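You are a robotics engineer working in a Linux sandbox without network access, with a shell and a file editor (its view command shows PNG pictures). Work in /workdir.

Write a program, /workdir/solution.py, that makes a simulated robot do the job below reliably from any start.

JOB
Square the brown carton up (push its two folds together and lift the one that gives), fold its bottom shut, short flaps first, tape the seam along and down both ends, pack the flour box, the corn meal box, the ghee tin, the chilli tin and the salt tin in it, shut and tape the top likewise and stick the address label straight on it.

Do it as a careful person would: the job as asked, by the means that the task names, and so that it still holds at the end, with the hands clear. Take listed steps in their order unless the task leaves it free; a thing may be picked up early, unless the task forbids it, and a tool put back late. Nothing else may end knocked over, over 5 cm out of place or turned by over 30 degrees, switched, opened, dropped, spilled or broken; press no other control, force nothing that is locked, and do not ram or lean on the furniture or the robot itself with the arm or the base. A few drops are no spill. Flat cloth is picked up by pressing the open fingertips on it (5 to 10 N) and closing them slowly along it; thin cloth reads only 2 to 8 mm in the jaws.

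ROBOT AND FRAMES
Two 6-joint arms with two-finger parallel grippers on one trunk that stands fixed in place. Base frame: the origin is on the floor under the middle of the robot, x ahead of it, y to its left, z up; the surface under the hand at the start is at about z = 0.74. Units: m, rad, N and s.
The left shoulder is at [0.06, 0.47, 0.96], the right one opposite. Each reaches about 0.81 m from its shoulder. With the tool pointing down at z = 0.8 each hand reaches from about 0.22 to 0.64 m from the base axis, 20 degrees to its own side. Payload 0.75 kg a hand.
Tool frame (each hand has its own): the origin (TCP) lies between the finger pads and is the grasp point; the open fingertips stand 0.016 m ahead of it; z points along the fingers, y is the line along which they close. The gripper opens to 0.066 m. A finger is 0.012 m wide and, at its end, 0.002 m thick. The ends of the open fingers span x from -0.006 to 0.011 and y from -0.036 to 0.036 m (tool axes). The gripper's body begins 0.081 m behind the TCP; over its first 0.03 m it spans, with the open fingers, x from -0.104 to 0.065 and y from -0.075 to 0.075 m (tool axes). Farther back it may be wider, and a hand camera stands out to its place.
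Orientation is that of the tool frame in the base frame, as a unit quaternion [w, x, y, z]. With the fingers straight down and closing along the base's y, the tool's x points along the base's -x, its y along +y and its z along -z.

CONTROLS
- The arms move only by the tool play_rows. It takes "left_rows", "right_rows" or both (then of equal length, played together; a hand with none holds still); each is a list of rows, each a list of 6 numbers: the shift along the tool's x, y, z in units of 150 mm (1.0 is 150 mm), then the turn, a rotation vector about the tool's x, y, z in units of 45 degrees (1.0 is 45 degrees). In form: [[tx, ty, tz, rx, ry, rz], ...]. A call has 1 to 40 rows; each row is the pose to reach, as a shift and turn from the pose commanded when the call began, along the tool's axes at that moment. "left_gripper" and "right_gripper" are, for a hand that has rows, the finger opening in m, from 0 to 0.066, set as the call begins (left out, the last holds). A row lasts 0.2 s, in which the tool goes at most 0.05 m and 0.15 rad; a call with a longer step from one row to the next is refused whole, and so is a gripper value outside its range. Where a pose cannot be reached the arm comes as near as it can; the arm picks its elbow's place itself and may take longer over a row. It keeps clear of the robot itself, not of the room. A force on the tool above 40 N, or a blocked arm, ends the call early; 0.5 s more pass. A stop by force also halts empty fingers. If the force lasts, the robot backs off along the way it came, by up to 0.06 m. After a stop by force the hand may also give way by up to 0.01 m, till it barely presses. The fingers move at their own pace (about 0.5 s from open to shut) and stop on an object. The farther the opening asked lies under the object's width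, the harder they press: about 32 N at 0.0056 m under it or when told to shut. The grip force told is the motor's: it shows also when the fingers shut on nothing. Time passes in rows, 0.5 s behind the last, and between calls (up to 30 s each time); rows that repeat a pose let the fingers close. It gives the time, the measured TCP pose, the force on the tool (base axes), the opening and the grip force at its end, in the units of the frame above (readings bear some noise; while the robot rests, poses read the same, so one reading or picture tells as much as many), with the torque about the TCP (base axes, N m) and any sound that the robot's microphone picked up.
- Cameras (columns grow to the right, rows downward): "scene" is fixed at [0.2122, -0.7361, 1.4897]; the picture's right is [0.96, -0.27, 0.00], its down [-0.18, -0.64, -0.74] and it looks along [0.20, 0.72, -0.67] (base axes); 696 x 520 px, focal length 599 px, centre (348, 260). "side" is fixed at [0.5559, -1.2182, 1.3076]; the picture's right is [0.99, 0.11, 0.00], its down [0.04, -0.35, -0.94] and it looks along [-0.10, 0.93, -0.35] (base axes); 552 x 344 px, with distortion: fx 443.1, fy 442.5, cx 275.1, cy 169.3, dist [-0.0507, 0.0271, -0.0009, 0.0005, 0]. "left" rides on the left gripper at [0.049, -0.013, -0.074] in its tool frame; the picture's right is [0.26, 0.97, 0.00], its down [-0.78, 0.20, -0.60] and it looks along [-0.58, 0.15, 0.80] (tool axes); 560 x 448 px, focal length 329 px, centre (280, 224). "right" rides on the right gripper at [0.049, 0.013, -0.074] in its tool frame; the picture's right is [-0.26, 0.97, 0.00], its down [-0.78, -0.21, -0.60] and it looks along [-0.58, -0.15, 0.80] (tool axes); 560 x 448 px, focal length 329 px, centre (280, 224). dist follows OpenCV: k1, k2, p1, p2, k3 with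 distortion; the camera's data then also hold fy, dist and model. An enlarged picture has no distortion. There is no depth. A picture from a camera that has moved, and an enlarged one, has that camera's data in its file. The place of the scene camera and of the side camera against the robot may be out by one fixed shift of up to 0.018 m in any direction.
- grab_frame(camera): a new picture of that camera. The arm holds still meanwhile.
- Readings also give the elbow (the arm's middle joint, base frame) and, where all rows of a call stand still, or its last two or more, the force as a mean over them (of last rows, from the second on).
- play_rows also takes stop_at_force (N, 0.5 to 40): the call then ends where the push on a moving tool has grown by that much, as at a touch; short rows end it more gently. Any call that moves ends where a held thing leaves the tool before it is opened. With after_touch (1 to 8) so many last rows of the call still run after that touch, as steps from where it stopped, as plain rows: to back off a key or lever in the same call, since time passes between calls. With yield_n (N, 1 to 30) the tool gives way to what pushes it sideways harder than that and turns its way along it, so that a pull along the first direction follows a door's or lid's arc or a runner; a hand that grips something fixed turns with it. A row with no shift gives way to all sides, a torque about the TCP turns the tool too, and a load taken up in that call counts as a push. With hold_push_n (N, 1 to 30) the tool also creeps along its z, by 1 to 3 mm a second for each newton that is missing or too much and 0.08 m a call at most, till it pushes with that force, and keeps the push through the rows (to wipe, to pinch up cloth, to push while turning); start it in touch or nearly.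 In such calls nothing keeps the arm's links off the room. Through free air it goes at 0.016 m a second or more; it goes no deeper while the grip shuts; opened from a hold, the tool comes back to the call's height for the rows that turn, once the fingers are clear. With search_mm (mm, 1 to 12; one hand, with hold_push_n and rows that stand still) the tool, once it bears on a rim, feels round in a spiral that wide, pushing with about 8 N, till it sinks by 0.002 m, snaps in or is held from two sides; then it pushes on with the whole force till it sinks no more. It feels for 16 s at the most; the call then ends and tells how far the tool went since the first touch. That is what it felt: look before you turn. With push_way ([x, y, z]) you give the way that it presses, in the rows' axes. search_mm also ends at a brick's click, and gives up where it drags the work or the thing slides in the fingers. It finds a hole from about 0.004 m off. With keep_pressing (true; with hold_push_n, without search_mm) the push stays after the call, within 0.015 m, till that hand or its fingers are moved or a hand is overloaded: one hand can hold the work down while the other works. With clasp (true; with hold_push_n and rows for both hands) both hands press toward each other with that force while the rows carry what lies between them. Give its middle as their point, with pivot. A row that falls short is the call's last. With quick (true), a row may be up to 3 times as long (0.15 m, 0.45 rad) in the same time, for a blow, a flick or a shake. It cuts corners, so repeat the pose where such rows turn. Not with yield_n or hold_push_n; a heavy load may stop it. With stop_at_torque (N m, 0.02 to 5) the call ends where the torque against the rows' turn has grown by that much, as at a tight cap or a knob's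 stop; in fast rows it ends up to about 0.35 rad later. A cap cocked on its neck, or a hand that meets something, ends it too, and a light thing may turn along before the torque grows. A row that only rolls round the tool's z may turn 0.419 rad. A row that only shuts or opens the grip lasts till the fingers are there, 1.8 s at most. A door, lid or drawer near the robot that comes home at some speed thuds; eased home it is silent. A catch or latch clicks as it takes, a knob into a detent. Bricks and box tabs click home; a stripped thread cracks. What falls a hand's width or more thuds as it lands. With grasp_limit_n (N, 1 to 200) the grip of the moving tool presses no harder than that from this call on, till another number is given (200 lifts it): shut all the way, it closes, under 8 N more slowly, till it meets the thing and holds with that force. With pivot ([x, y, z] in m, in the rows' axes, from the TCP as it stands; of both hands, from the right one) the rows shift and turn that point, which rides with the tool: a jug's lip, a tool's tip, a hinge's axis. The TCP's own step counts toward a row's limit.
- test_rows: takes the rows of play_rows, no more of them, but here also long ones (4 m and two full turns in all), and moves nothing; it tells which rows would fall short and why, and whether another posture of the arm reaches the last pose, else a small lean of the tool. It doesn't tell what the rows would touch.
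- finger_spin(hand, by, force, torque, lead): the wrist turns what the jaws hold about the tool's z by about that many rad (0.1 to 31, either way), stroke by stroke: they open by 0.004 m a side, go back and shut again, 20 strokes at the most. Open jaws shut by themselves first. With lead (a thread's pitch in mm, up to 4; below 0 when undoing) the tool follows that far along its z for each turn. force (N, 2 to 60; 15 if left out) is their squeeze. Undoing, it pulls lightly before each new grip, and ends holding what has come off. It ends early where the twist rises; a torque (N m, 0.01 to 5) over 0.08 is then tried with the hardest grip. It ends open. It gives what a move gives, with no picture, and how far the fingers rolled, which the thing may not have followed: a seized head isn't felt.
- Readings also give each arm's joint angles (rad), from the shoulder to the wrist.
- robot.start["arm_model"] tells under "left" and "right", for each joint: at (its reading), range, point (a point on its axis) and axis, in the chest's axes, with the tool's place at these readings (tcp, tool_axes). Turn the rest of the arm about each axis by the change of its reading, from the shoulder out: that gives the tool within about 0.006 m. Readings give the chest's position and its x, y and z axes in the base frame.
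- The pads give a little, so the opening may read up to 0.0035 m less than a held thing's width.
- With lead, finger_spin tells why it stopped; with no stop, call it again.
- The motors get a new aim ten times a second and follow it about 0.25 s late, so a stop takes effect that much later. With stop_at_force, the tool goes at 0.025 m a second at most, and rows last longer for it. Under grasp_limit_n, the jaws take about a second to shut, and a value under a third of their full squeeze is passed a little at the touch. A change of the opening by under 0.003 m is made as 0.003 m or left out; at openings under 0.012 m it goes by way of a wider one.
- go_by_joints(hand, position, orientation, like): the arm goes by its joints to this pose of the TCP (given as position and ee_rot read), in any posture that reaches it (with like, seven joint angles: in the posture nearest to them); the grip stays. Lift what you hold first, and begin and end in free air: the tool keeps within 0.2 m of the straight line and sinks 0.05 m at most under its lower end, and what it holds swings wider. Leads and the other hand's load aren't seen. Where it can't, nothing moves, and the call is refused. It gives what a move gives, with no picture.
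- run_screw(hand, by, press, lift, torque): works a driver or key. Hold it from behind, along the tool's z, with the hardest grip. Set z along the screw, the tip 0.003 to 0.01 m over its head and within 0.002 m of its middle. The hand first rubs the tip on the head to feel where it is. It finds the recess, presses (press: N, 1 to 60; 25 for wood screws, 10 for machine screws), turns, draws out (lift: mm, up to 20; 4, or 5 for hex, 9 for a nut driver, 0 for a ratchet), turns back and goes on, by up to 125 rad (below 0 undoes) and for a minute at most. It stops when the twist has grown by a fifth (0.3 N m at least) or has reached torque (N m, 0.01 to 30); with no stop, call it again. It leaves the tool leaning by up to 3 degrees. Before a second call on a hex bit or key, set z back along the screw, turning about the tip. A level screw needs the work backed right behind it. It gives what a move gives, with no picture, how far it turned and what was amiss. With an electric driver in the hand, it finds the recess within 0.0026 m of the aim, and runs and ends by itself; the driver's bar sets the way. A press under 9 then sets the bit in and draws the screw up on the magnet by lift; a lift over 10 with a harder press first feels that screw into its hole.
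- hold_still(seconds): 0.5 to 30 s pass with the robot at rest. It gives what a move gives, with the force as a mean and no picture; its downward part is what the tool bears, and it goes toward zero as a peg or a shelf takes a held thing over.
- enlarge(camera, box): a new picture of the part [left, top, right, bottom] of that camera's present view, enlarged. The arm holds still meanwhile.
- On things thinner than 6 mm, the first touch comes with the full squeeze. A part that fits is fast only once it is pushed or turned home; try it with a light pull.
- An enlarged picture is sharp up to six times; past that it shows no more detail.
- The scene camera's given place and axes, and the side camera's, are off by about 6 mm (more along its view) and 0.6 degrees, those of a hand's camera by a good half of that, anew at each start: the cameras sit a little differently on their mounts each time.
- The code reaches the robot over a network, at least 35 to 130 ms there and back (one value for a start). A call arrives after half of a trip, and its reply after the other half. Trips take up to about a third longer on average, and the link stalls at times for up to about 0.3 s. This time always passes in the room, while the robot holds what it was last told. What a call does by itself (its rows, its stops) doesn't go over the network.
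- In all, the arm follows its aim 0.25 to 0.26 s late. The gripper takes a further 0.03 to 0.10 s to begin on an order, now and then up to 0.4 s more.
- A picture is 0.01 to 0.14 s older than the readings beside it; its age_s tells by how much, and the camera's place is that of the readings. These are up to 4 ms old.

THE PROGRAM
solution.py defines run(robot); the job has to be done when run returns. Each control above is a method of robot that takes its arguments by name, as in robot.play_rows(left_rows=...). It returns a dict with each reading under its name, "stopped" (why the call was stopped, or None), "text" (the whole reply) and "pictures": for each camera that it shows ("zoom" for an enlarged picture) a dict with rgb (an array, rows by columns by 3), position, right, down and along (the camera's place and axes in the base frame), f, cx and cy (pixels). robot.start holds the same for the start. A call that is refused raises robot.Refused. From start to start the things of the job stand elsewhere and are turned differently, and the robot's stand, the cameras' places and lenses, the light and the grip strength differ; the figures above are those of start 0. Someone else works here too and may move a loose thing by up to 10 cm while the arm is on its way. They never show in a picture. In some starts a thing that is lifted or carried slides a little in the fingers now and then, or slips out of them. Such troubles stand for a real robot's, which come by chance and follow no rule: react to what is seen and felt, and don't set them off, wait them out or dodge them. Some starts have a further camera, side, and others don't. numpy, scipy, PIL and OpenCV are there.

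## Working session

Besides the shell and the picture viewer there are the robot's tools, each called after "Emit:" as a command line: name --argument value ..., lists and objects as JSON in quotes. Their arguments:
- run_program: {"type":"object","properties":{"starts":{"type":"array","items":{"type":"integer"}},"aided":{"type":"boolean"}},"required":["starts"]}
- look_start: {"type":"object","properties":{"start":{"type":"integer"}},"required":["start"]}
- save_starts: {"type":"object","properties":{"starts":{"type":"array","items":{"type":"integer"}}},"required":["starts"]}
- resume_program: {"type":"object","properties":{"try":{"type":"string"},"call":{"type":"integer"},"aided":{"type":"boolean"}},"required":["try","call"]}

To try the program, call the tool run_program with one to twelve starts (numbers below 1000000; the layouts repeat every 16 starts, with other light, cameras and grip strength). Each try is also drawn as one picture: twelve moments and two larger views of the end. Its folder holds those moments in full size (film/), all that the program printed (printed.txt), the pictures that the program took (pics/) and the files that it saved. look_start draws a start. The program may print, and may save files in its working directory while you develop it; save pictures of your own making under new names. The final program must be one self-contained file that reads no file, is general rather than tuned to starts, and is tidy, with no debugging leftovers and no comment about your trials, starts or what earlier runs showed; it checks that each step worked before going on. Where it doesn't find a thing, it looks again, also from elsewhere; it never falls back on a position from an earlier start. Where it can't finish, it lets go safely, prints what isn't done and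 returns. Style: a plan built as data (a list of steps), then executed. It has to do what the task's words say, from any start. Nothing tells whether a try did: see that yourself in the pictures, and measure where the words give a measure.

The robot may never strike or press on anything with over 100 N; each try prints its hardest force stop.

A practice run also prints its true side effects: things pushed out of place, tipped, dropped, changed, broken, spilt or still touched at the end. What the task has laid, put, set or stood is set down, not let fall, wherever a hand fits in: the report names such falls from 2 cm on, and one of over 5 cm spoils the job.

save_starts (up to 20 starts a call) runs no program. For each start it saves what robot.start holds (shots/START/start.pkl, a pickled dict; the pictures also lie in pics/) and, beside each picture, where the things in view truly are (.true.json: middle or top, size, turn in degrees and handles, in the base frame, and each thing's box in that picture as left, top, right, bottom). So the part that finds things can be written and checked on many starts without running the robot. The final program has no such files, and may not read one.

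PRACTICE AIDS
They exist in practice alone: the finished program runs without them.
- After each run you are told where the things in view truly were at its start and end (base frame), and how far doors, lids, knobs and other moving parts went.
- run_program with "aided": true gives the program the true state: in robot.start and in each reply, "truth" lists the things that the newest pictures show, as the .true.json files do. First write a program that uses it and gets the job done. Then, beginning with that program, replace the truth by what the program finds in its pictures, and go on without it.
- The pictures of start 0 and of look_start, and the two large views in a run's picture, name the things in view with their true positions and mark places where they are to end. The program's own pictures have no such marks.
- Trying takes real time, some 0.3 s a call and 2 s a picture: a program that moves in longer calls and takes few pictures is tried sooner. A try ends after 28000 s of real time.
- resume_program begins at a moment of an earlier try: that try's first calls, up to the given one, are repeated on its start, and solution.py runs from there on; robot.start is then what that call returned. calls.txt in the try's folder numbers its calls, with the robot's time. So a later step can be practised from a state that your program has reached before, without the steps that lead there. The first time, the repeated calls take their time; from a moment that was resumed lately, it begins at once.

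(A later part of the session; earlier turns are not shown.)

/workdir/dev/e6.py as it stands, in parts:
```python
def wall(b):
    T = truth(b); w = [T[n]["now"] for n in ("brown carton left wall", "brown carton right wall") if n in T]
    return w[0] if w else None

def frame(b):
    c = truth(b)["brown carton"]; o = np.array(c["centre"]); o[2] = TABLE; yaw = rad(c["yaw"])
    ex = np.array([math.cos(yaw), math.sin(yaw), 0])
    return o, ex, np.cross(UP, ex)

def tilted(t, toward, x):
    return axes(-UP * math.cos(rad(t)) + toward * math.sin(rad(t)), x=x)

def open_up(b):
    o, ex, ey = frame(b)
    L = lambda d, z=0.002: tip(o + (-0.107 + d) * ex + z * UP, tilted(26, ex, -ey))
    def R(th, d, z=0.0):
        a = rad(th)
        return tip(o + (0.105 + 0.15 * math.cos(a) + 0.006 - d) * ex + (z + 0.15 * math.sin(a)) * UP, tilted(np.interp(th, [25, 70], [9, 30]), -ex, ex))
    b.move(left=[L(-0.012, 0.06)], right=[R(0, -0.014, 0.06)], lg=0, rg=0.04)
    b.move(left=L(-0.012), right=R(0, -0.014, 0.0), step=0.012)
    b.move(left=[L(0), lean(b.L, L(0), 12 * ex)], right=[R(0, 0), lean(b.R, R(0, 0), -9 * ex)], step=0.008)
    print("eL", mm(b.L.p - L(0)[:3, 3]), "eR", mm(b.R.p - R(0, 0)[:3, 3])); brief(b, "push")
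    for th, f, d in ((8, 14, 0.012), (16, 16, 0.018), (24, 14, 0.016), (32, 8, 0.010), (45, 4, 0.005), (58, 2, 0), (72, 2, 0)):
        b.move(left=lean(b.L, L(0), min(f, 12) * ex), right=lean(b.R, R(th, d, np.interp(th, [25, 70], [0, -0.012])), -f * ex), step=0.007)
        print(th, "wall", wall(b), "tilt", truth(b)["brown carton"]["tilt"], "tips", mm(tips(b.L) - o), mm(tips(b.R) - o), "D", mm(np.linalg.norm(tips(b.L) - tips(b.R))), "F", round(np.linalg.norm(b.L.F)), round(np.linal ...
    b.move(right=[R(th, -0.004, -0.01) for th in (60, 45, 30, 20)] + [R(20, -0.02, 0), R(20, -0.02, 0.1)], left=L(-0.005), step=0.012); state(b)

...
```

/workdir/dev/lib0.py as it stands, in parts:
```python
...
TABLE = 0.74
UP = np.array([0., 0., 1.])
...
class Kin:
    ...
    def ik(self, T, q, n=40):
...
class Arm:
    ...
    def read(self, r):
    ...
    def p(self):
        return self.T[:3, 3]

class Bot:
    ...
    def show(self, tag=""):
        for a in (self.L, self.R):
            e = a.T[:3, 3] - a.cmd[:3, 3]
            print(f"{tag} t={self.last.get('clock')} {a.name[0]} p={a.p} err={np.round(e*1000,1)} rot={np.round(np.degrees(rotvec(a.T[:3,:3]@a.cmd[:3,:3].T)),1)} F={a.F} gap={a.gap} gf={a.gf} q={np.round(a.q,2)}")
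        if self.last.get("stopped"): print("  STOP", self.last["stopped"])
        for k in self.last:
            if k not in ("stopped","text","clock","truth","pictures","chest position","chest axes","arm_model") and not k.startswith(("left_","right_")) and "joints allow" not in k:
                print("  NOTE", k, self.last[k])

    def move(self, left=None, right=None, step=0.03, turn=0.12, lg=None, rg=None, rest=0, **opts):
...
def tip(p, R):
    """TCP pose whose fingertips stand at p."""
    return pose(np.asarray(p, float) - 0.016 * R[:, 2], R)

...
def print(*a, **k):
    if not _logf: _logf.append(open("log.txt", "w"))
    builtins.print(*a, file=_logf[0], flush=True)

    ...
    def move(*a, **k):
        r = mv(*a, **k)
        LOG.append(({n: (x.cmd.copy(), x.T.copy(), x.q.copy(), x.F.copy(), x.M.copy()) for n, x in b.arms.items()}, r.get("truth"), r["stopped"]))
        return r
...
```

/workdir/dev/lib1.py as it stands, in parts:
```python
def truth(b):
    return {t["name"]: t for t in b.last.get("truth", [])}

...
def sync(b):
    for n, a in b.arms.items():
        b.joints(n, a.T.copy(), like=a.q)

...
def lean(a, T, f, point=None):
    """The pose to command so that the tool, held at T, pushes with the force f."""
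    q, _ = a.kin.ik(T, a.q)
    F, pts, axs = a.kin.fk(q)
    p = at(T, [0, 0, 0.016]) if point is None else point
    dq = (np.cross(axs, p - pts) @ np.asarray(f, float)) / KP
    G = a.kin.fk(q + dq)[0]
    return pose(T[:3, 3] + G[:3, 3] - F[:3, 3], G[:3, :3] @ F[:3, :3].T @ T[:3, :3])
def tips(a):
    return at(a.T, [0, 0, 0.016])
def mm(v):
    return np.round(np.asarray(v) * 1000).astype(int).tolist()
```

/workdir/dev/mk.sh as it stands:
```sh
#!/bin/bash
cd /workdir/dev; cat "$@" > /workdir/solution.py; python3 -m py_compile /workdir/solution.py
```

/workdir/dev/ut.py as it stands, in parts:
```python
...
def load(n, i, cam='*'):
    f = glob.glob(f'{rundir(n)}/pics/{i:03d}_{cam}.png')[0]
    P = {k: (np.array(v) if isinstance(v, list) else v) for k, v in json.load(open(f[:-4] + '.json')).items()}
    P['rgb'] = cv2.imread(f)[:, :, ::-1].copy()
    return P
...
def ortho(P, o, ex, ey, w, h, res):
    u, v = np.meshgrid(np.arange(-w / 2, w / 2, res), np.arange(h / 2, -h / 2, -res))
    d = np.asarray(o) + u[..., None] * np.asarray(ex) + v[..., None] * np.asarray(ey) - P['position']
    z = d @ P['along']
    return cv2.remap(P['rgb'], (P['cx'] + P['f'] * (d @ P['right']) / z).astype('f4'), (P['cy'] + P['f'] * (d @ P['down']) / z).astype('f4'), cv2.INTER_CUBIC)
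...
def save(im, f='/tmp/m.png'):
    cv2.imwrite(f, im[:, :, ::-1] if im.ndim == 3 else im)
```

Emit:
run_program --starts '[8]' --aided false

```text
start 8: the program ran to its end; ended at 17 s after 18 calls; force stops 0; side effects: none; picture: runs/018_start8/film.png
truly, at the start (base frame, m): brown carton middle [0.438, 0.176, 0.742], turned -90.0 degrees; flour box middle [0.456, 0.448, 0.761], turned -35.0 degrees; brown carton inside top [0.394, 0.176, 0.818], turned -90.0 degrees; corn meal box middle [0.575, 0.519, 0.761], turned 24.0 degrees; ghee tin middle [0.298, 0.356, 0.761], turned -72.0 degrees; chilli tin middle [0.446, 0.635, 0.758], turned -171.0 degrees; salt tin middle [0.28, 0.47, 0.758], turned 159.0 degrees; address label middle [0.438, -0.37, 0.815], turned -64.0 degrees; brown carton back bottom flap middle [0.35, 0.026, 0.751], turned to 0.0 degrees (shut 90.0, open 0.0); brown carton right bottom flap middle [0.354, -0.004, 0.744], turned to -0.0 degrees (shut 90.0, open 0.0); brown carton front bottom flap middle [0.349, 0.176, 0.742], turned to 0.0 degrees (shut 90.0, open 0.0); brown carton back wall middle [0.439, 0.026, 0.751], turned to 178.0 degrees (shut 90.0, open 0.0); brown carton left bottom flap middle [0.353, 0.206, 0.748], turned to 0.0 degrees (shut 90.0, open 0.0); brown carton right wall middle [0.439, -0.004, 0.744], turned to 2.0 degrees (shut 90.0, open 0.0); brown carton left wall middle [0.438, 0.206, 0.748], turned to 2.0 degrees (shut 90.0, open 0.0); brown carton back top flap middle [0.527, 0.026, 0.751], turned to 0.0 degrees (shut 90.0, open 0.0)
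truly, at the end (base frame, m): brown carton middle [0.438, 0.176, 0.742], turned -90.0 degrees; flour box middle [0.456, 0.448, 0.761], turned -35.0 degrees; brown carton inside top [0.394, 0.176, 0.818], turned -90.0 degrees; corn meal box middle [0.575, 0.519, 0.761], turned 24.0 degrees; ghee tin middle [0.311, 0.365, 0.761], turned -102.0 degrees; chilli tin middle [0.446, 0.635, 0.758], turned -171.0 degrees; salt tin middle [0.28, 0.47, 0.758], turned 159.0 degrees; address label middle [0.438, -0.37, 0.815], turned -64.0 degrees; brown carton right bottom flap middle [0.354, -0.004, 0.744], turned to -0.0 degrees (shut 90.0, open 0.0); brown carton left bottom flap middle [0.353, 0.206, 0.748], turned to 0.0 degrees (shut 90.0, open 0.0); brown carton back bottom flap middle [0.35, 0.026, 0.751], turned to 0.0 degrees (shut 90.0, open 0.0); label feeder middle [0.461, -0.359, 0.777], turned -64.0 degrees; brown carton front bottom flap middle [0.349, 0.176, 0.742], turned to 0.0 degrees (shut 90.0, open 0.0); red tape gun middle [0.506, -0.183, 0.769], turned -1.0 degrees; brown carton right wall middle [0.439, -0.004, 0.744], turned to 2.0 degrees (shut 90.0, open 0.0); brown carton left wall middle [0.438, 0.206, 0.748], turned to 2.0 degrees (shut 90.0, open 0.0)
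truly, parts that move: brown carton back bottom flap turns from 90 (shut) to 0 (open) degrees: 0 at the start, 0 to 0 on the way, 0 at the end; brown carton right bottom flap turns from 90 (shut) to 0 (open) degrees: -0 at the start, -0 to -0 on the way, -0 at the end; brown carton front bottom flap turns from 90 (shut) to 0 (open) degrees: 0 at the start, 0 to 0 on the way, 0 at the end; brown carton back wall turns from 90 (shut) to 0 (open) degrees: 178 at the start, 178 to 178 on the way, 178 at the end; brown carton left bottom flap turns from 90 (shut) to 0 (open) degrees: 0 at the start, 0 to 0 on the way, 0 at the end; brown carton right wall turns from 90 (shut) to 0 (open) degrees: 2 at the start, 2 to 2 on the way, 2 at the end; brown carton left wall turns from 90 (shut) to 0 (open) degrees: 2 at the start, 2 to 2 on the way, 2 at the end; brown carton back top flap turns from 90 (shut) to 0 (open) degrees: 0 at the start, 0 to 0 on the way, 0 at the end
```

```bash
cd /workdir; python3 dev/mont.py l -c 2 'pics/*zoom.png'
```

```text
/workdir/runs/018_start8 4 (896, 1120, 3)
```

View /tmp/m.png

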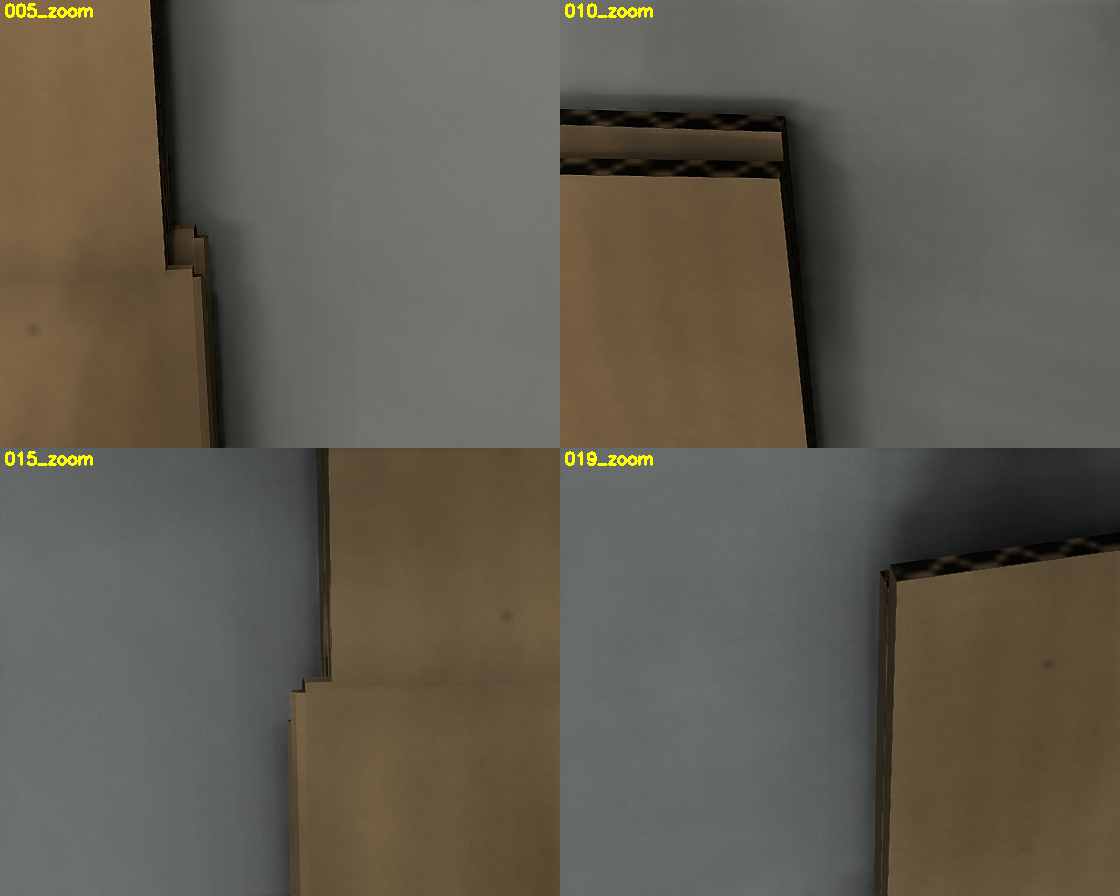

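```bash
cd /workdir/dev; python3 - <<'E'
s=open('e6.py').read()
open('lib1.py','a').write("\n"+s[:s.index("def open_up")])
open('e6.py','w').write(s[s.index("def open_up"):])
E
cat > e7.py <<'E'
def waist(a):
    q, _ = a.kin.ik(a.cmd, a.q)
    return abs(q[0] - a.q[0]) * 65 / (a.p[0] - 0.06)

def trial(b, kl, tl, kr, tr, zr):
    o, ex, ey = frame(b)
    RL = tilted(tl, ex, {"w": -ex, "W": ex, "t": -ey}[kl])
    RR = tilted(tr, -ex, {"w": ex, "W": -ex, "t": -ey}[kr])
    L = lambda d, z=0.002: tip(o + (-0.110 + d) * ex + z * UP, RL)
    R = lambda d, z=zr: tip(o + (0.260 - d) * ex + z * UP, RR)
    b.move(left=[L(-0.012, 0.04), L(-0.012)], right=[R(-0.012, 0.04), R(-0.012)], lg=0 if kl == "t" else 0.04, rg=0 if kr == "t" else 0.04, step=0.015)
    h = lambda a: (tips(a)[2] - TABLE) * 1000
    s = f"{kl}{tl} {kr}{tr} z{zr} h0={h(b.L):.0f},{h(b.R):.0f}"
    b.move(left=[L(0), lean(b.L, L(0), 5 * ex)], right=[R(0), lean(b.R, R(0), -5 * ex - 2 * UP)], step=0.008)
    s += f" h1={h(b.L):.0f},{h(b.R):.0f} t{truth(b)['brown carton']['tilt']}"
    for f, z in ((9, 0.015), (9, 0.03), (12, 0.03), (15, 0.03), (18, 0.03)):
        d = -(b.R.p - R(0)[:3, 3]) @ ex
        if d > 0.035: s += " OVER"; break
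        b.move(left=lean(b.L, L(0), f * ex), right=lean(b.R, R(d, z), -f * ex), step=0.008)
        s += f" |{waist(b.L):.0f},{waist(b.R):.0f} h{h(b.R):.0f} t{truth(b)['brown carton']['tilt']} th{wall(b)}"
        if b.last["stopped"]: s += " STOP"; break
        if wall(b) > 6: break
    b.move(left=L(0), right=R(0, 0.01), step=0.01)
    b.move(left=[L(-0.012), L(-0.012, 0.04)], right=[R(-0.012, 0.01), R(-0.012, 0.04)], step=0.015)
    print(s, mm(frame(b)[0][:2]), truth(b)["brown carton"]["yaw"])

def main(b):
    sync(b)
    trial(b, "w", 14, "W", 5, .002)
    trial(b, "w", 14, "t", 8, .002)
    trial(b, "w", 14, "w", 24, .002)
    trial(b, "w", 14, "w", 24, .006)
    trial(b, "w", 14, "t", 35, .008)
    trial(b, "w", 14, "w", 40, .003)
    trial(b, "t", 38, "W", 5, .002)
    trial(b, "w", 10, "W", 5, .002)
    trial(b, "w", 17, "W", 5, .002)
E
./mk.sh lib0.py lib1.py e7.py
```

```text
(no output)
```

Emit:
run_program --starts '[8]' --aided true

```text
start 8: the program ran to its end; ended at 117 s after 72 calls; force stops 1, the hardest at 40 N; side effects: none; picture: runs/019_start8/film.png
truly, at the start (base frame, m): brown carton middle [0.438, 0.176, 0.742], turned -90.0 degrees; flour box middle [0.456, 0.448, 0.761], turned -35.0 degrees; brown carton inside top [0.394, 0.176, 0.818], turned -90.0 degrees; corn meal box middle [0.575, 0.519, 0.761], turned 24.0 degrees; ghee tin middle [0.298, 0.356, 0.761], turned -72.0 degrees; chilli tin middle [0.446, 0.635, 0.758], turned -171.0 degrees; salt tin middle [0.28, 0.47, 0.758], turned 159.0 degrees; address label middle [0.438, -0.37, 0.815], turned -64.0 degrees; brown carton back bottom flap middle [0.35, 0.026, 0.751], turned to 0.0 degrees (shut 90.0, open 0.0); brown carton right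 bottom flap middle [0.354, -0.004, 0.744], turned to -0.0 degrees (shut 90.0, open 0.0); brown carton front bottom flap middle [0.349, 0.176, 0.742], turned to 0.0 degrees (shut 90.0, open 0.0); brown carton back wall middle [0.439, 0.026, 0.751], turned to 178.0 degrees (shut 90.0, open 0.0); brown carton left bottom flap middle [0.353, 0.206, 0.748], turned to 0.0 degrees (shut 90.0, open 0.0); brown carton right wall middle [0.439, -0.004, 0.744], turned to 2.0 degrees (shut 90.0, open 0.0); brown carton left wall middle [0.438, 0.206, 0.748], turned to 2.0 degrees (shut 90.0, open 0.0); brown carton back top flap middle [0.527, 0.026, 0.751], turned to 0.0 degrees (shut 90.0, open 0.0)
truly, at the end (base frame, m): brown carton middle [0.382, 0.112, 0.742], turned -84.0 degrees; flour box middle [0.456, 0.448, 0.761], turned -35.0 degrees; brown carton inside top [0.338, 0.107, 0.818], turned -84.0 degrees; corn meal box middle [0.575, 0.519, 0.761], turned 24.0 degrees; ghee tin middle [0.298, 0.356, 0.761], turned -72.0 degrees; chilli tin middle [0.446, 0.635, 0.758], turned -171.0 degrees; salt tin middle [0.28, 0.47, 0.758], turned 159.0 degrees; address label middle [0.438, -0.37, 0.815], turned -64.0 degrees; brown carton left wall middle [0.379, 0.142, 0.748], turned to 2.0 degrees (shut 90.0, open 0.0); brown carton right wall middle [0.401, -0.067, 0.744], turned to 2.0 degrees (shut 90.0, open 0.0); brown carton left bottom flap middle [0.295, 0.133, 0.748], turned to 0.0 degrees (shut 90.0, open 0.0); red tape gun middle [0.505, -0.199, 0.769], turned 5.0 degrees; brown carton back wall middle [0.398, -0.037, 0.751], turned to 178.0 degrees (shut 90.0, open 0.0); brown carton right bottom flap middle [0.317, -0.076, 0.744], turned to -0.0 degrees (shut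 90.0, open 0.0); brown carton left top flap middle [0.464, 0.151, 0.748], turned to 0.0 degrees (shut 90.0, open 0.0); brown carton right top flap middle [0.486, -0.058, 0.744], turned to -0.0 degrees (shut 90.0, open 0.0)
truly, parts that move: brown carton back bottom flap turns from 90 (shut) to 0 (open) degrees: 0 at the start, 0 to 0.1 on the way, 0.1 at the end; brown carton right bottom flap turns from 90 (shut) to 0 (open) degrees: -0 at the start, -0 to -0 on the way, -0 at the end; brown carton front bottom flap turns from 90 (shut) to 0 (open) degrees: 0 at the start, 0 to 0 on the way, 0 at the end; brown carton back wall turns from 90 (shut) to 0 (open) degrees: 178 at the start, 172.3 to 178 on the way, 178 at the end; brown carton left bottom flap turns from 90 (shut) to 0 (open) degrees: 0 at the start, 0 to 0 on the way, 0 at the end; brown carton right wall turns from 90 (shut) to 0 (open) degrees: 2 at the start, 2 to 7.7 on the way, 2 at the end; brown carton left wall turns from 90 (shut) to 0 (open) degrees: 2 at the start, 2 to 7.7 on the way, 2 at the end; brown carton back top flap turns from 90 (shut) to 0 (open) degrees: 0 at the start, 0 to 0.1 on the way, -0 at the end
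```

```bash
cd /workdir; dev/lg
```

```text
w14 W5 z0.002 h0=4,0 h1=4,0 t0 |13,6 h0 t0 th2.0 |13,8 h5 t1 th2.0 |16,11 h6 t1 th2.0 |19,14 h7 t1 th2.0 |0,0 h8 t1 th2.0 STOP [439, 184] -93.0
w14 t8 z0.002 h0=4,9 h1=5,4 t0 |10,8 h9 t1 th2.0 |10,8 h14 t1 th2.0 |13,10 h14 t2 th2.0 |16,13 h15 t0 th5.8 |19,16 h15 t0 th6.1 [441, 186] -93.0
w14 w24 z0.002 h0=6,9 h1=5,4 t0 |9,7 h4 t0 th2.0 |9,6 h18 t2 th2.0 |12,9 h18 t0 th6.8 [442, 186] -95.0
w14 w24 z0.006 h0=4,13 h1=5,9 t0 |10,6 h9 t0 th2.0 |0,2 h24 t0 th2.0 |1,1 h42 t0 th2.0 OVER [440, 148] -97.0
w14 t35 z0.008 h0=5,15 h1=5,12 t0 |1,0 h16 t0 th2.0 |0,1 h25 t0 th2.0 |1,1 h38 t0 th2.0 OVER [401, 115] -88.0
w14 w40 z0.003 h0=6,18 h1=5,19 t0 |2,0 h18 t0 th2.0 |1,2 h26 t0 th2.0 OVER [377, 98] -81.0
t38 W5 z0.002 h0=4,7 h1=4,4 t0 |9,10 h4 t0 th2.0 |9,10 h18 t2 th2.0 |12,14 h20 t0 th7.7 [379, 100] -82.0
w10 W5 z0.002 h0=4,9 h1=4,4 t0 |9,10 h5 t0 th2.0 |9,9 h18 t2 th2.0 |12,13 h18 t2 th2.0 |14,16 h19 t2 th2.0 |17,20 h20 t2 th2.1 [381, 106] -83.0
w17 W5 z0.002 h0=5,9 h1=6,4 t0 |12,10 h6 t0 th2.0 |12,9 h18 t2 th2.0 |14,13 h18 t2 th2.0 |17,16 h19 t2 th2.4 |19,20 h19 t0 th7.4 [382, 112] -84.0
```

```bash
cd /workdir/dev; cat > topv.py <<'E'
from ut import *
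import math
ims=[]
for i in range(16):
    s=pickle.load(open(f'../shots/{i}/start.pkl','rb'))
    P={k:(np.array(v) if isinstance(v,list) else v) for k,v in s['pictures']['scene'].items()}
    res=0.003; o=np.array([0.5,0.1,0.74])
    im=ortho(P,o,[0,-1,0],[1,0,0],1.5,0.85,res)
    px=lambda p:(int((0.75-(p[1]-o[1]))/res),int((0.425-(p[0]-o[0]))/res))
    for x in np.arange(0.1,0.91,0.1): cv2.line(im,px((x,0.85)),px((x,-0.65)),(255,255,0) if abs(x-.4)<.01 else (90,90,90),1)
    for y in np.arange(-0.6,0.81,0.2): cv2.line(im,px((0.1,y)),px((0.92,y)),(255,255,0) if abs(y)<.01 else (90,90,90),1)
    T={}
    for f in glob.glob(f'../shots/{i}/pics/*.true.json'):
        for t in json.load(open(f))['things']: T[t['name']]=t
    for n,t in T.items():
        if 'size' in t and 'centre' in t:
            c=np.array(t['centre'][:2]); a=math.radians(t['yaw']); ex=np.array([math.cos(a),math.sin(a)]); ey=np.array([-ex[1],ex[0]]); w,h=t['size'][:2]
            if n=='brown carton': c=c+0.075*ex; w,h=0.36,0.255
            if 'tin' in n: cv2.circle(im,px(c),int(w/2/res),(0,255,0),1)
            else: cv2.polylines(im,[np.array([px(c+sx*w/2*ex+sy*h/2*ey) for sx,sy in((1,1),(1,-1),(-1,-1),(-1,1))])],True,(0,255,0),1)
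    cv2.putText(im,str(i),(5,20),0,0.7,(255,255,0),2); ims.append(im)
save(np.vstack([np.hstack(ims[r*4:r*4+4]) for r in range(4)]))
E
python3 topv.py
```

```text
(no output)
```

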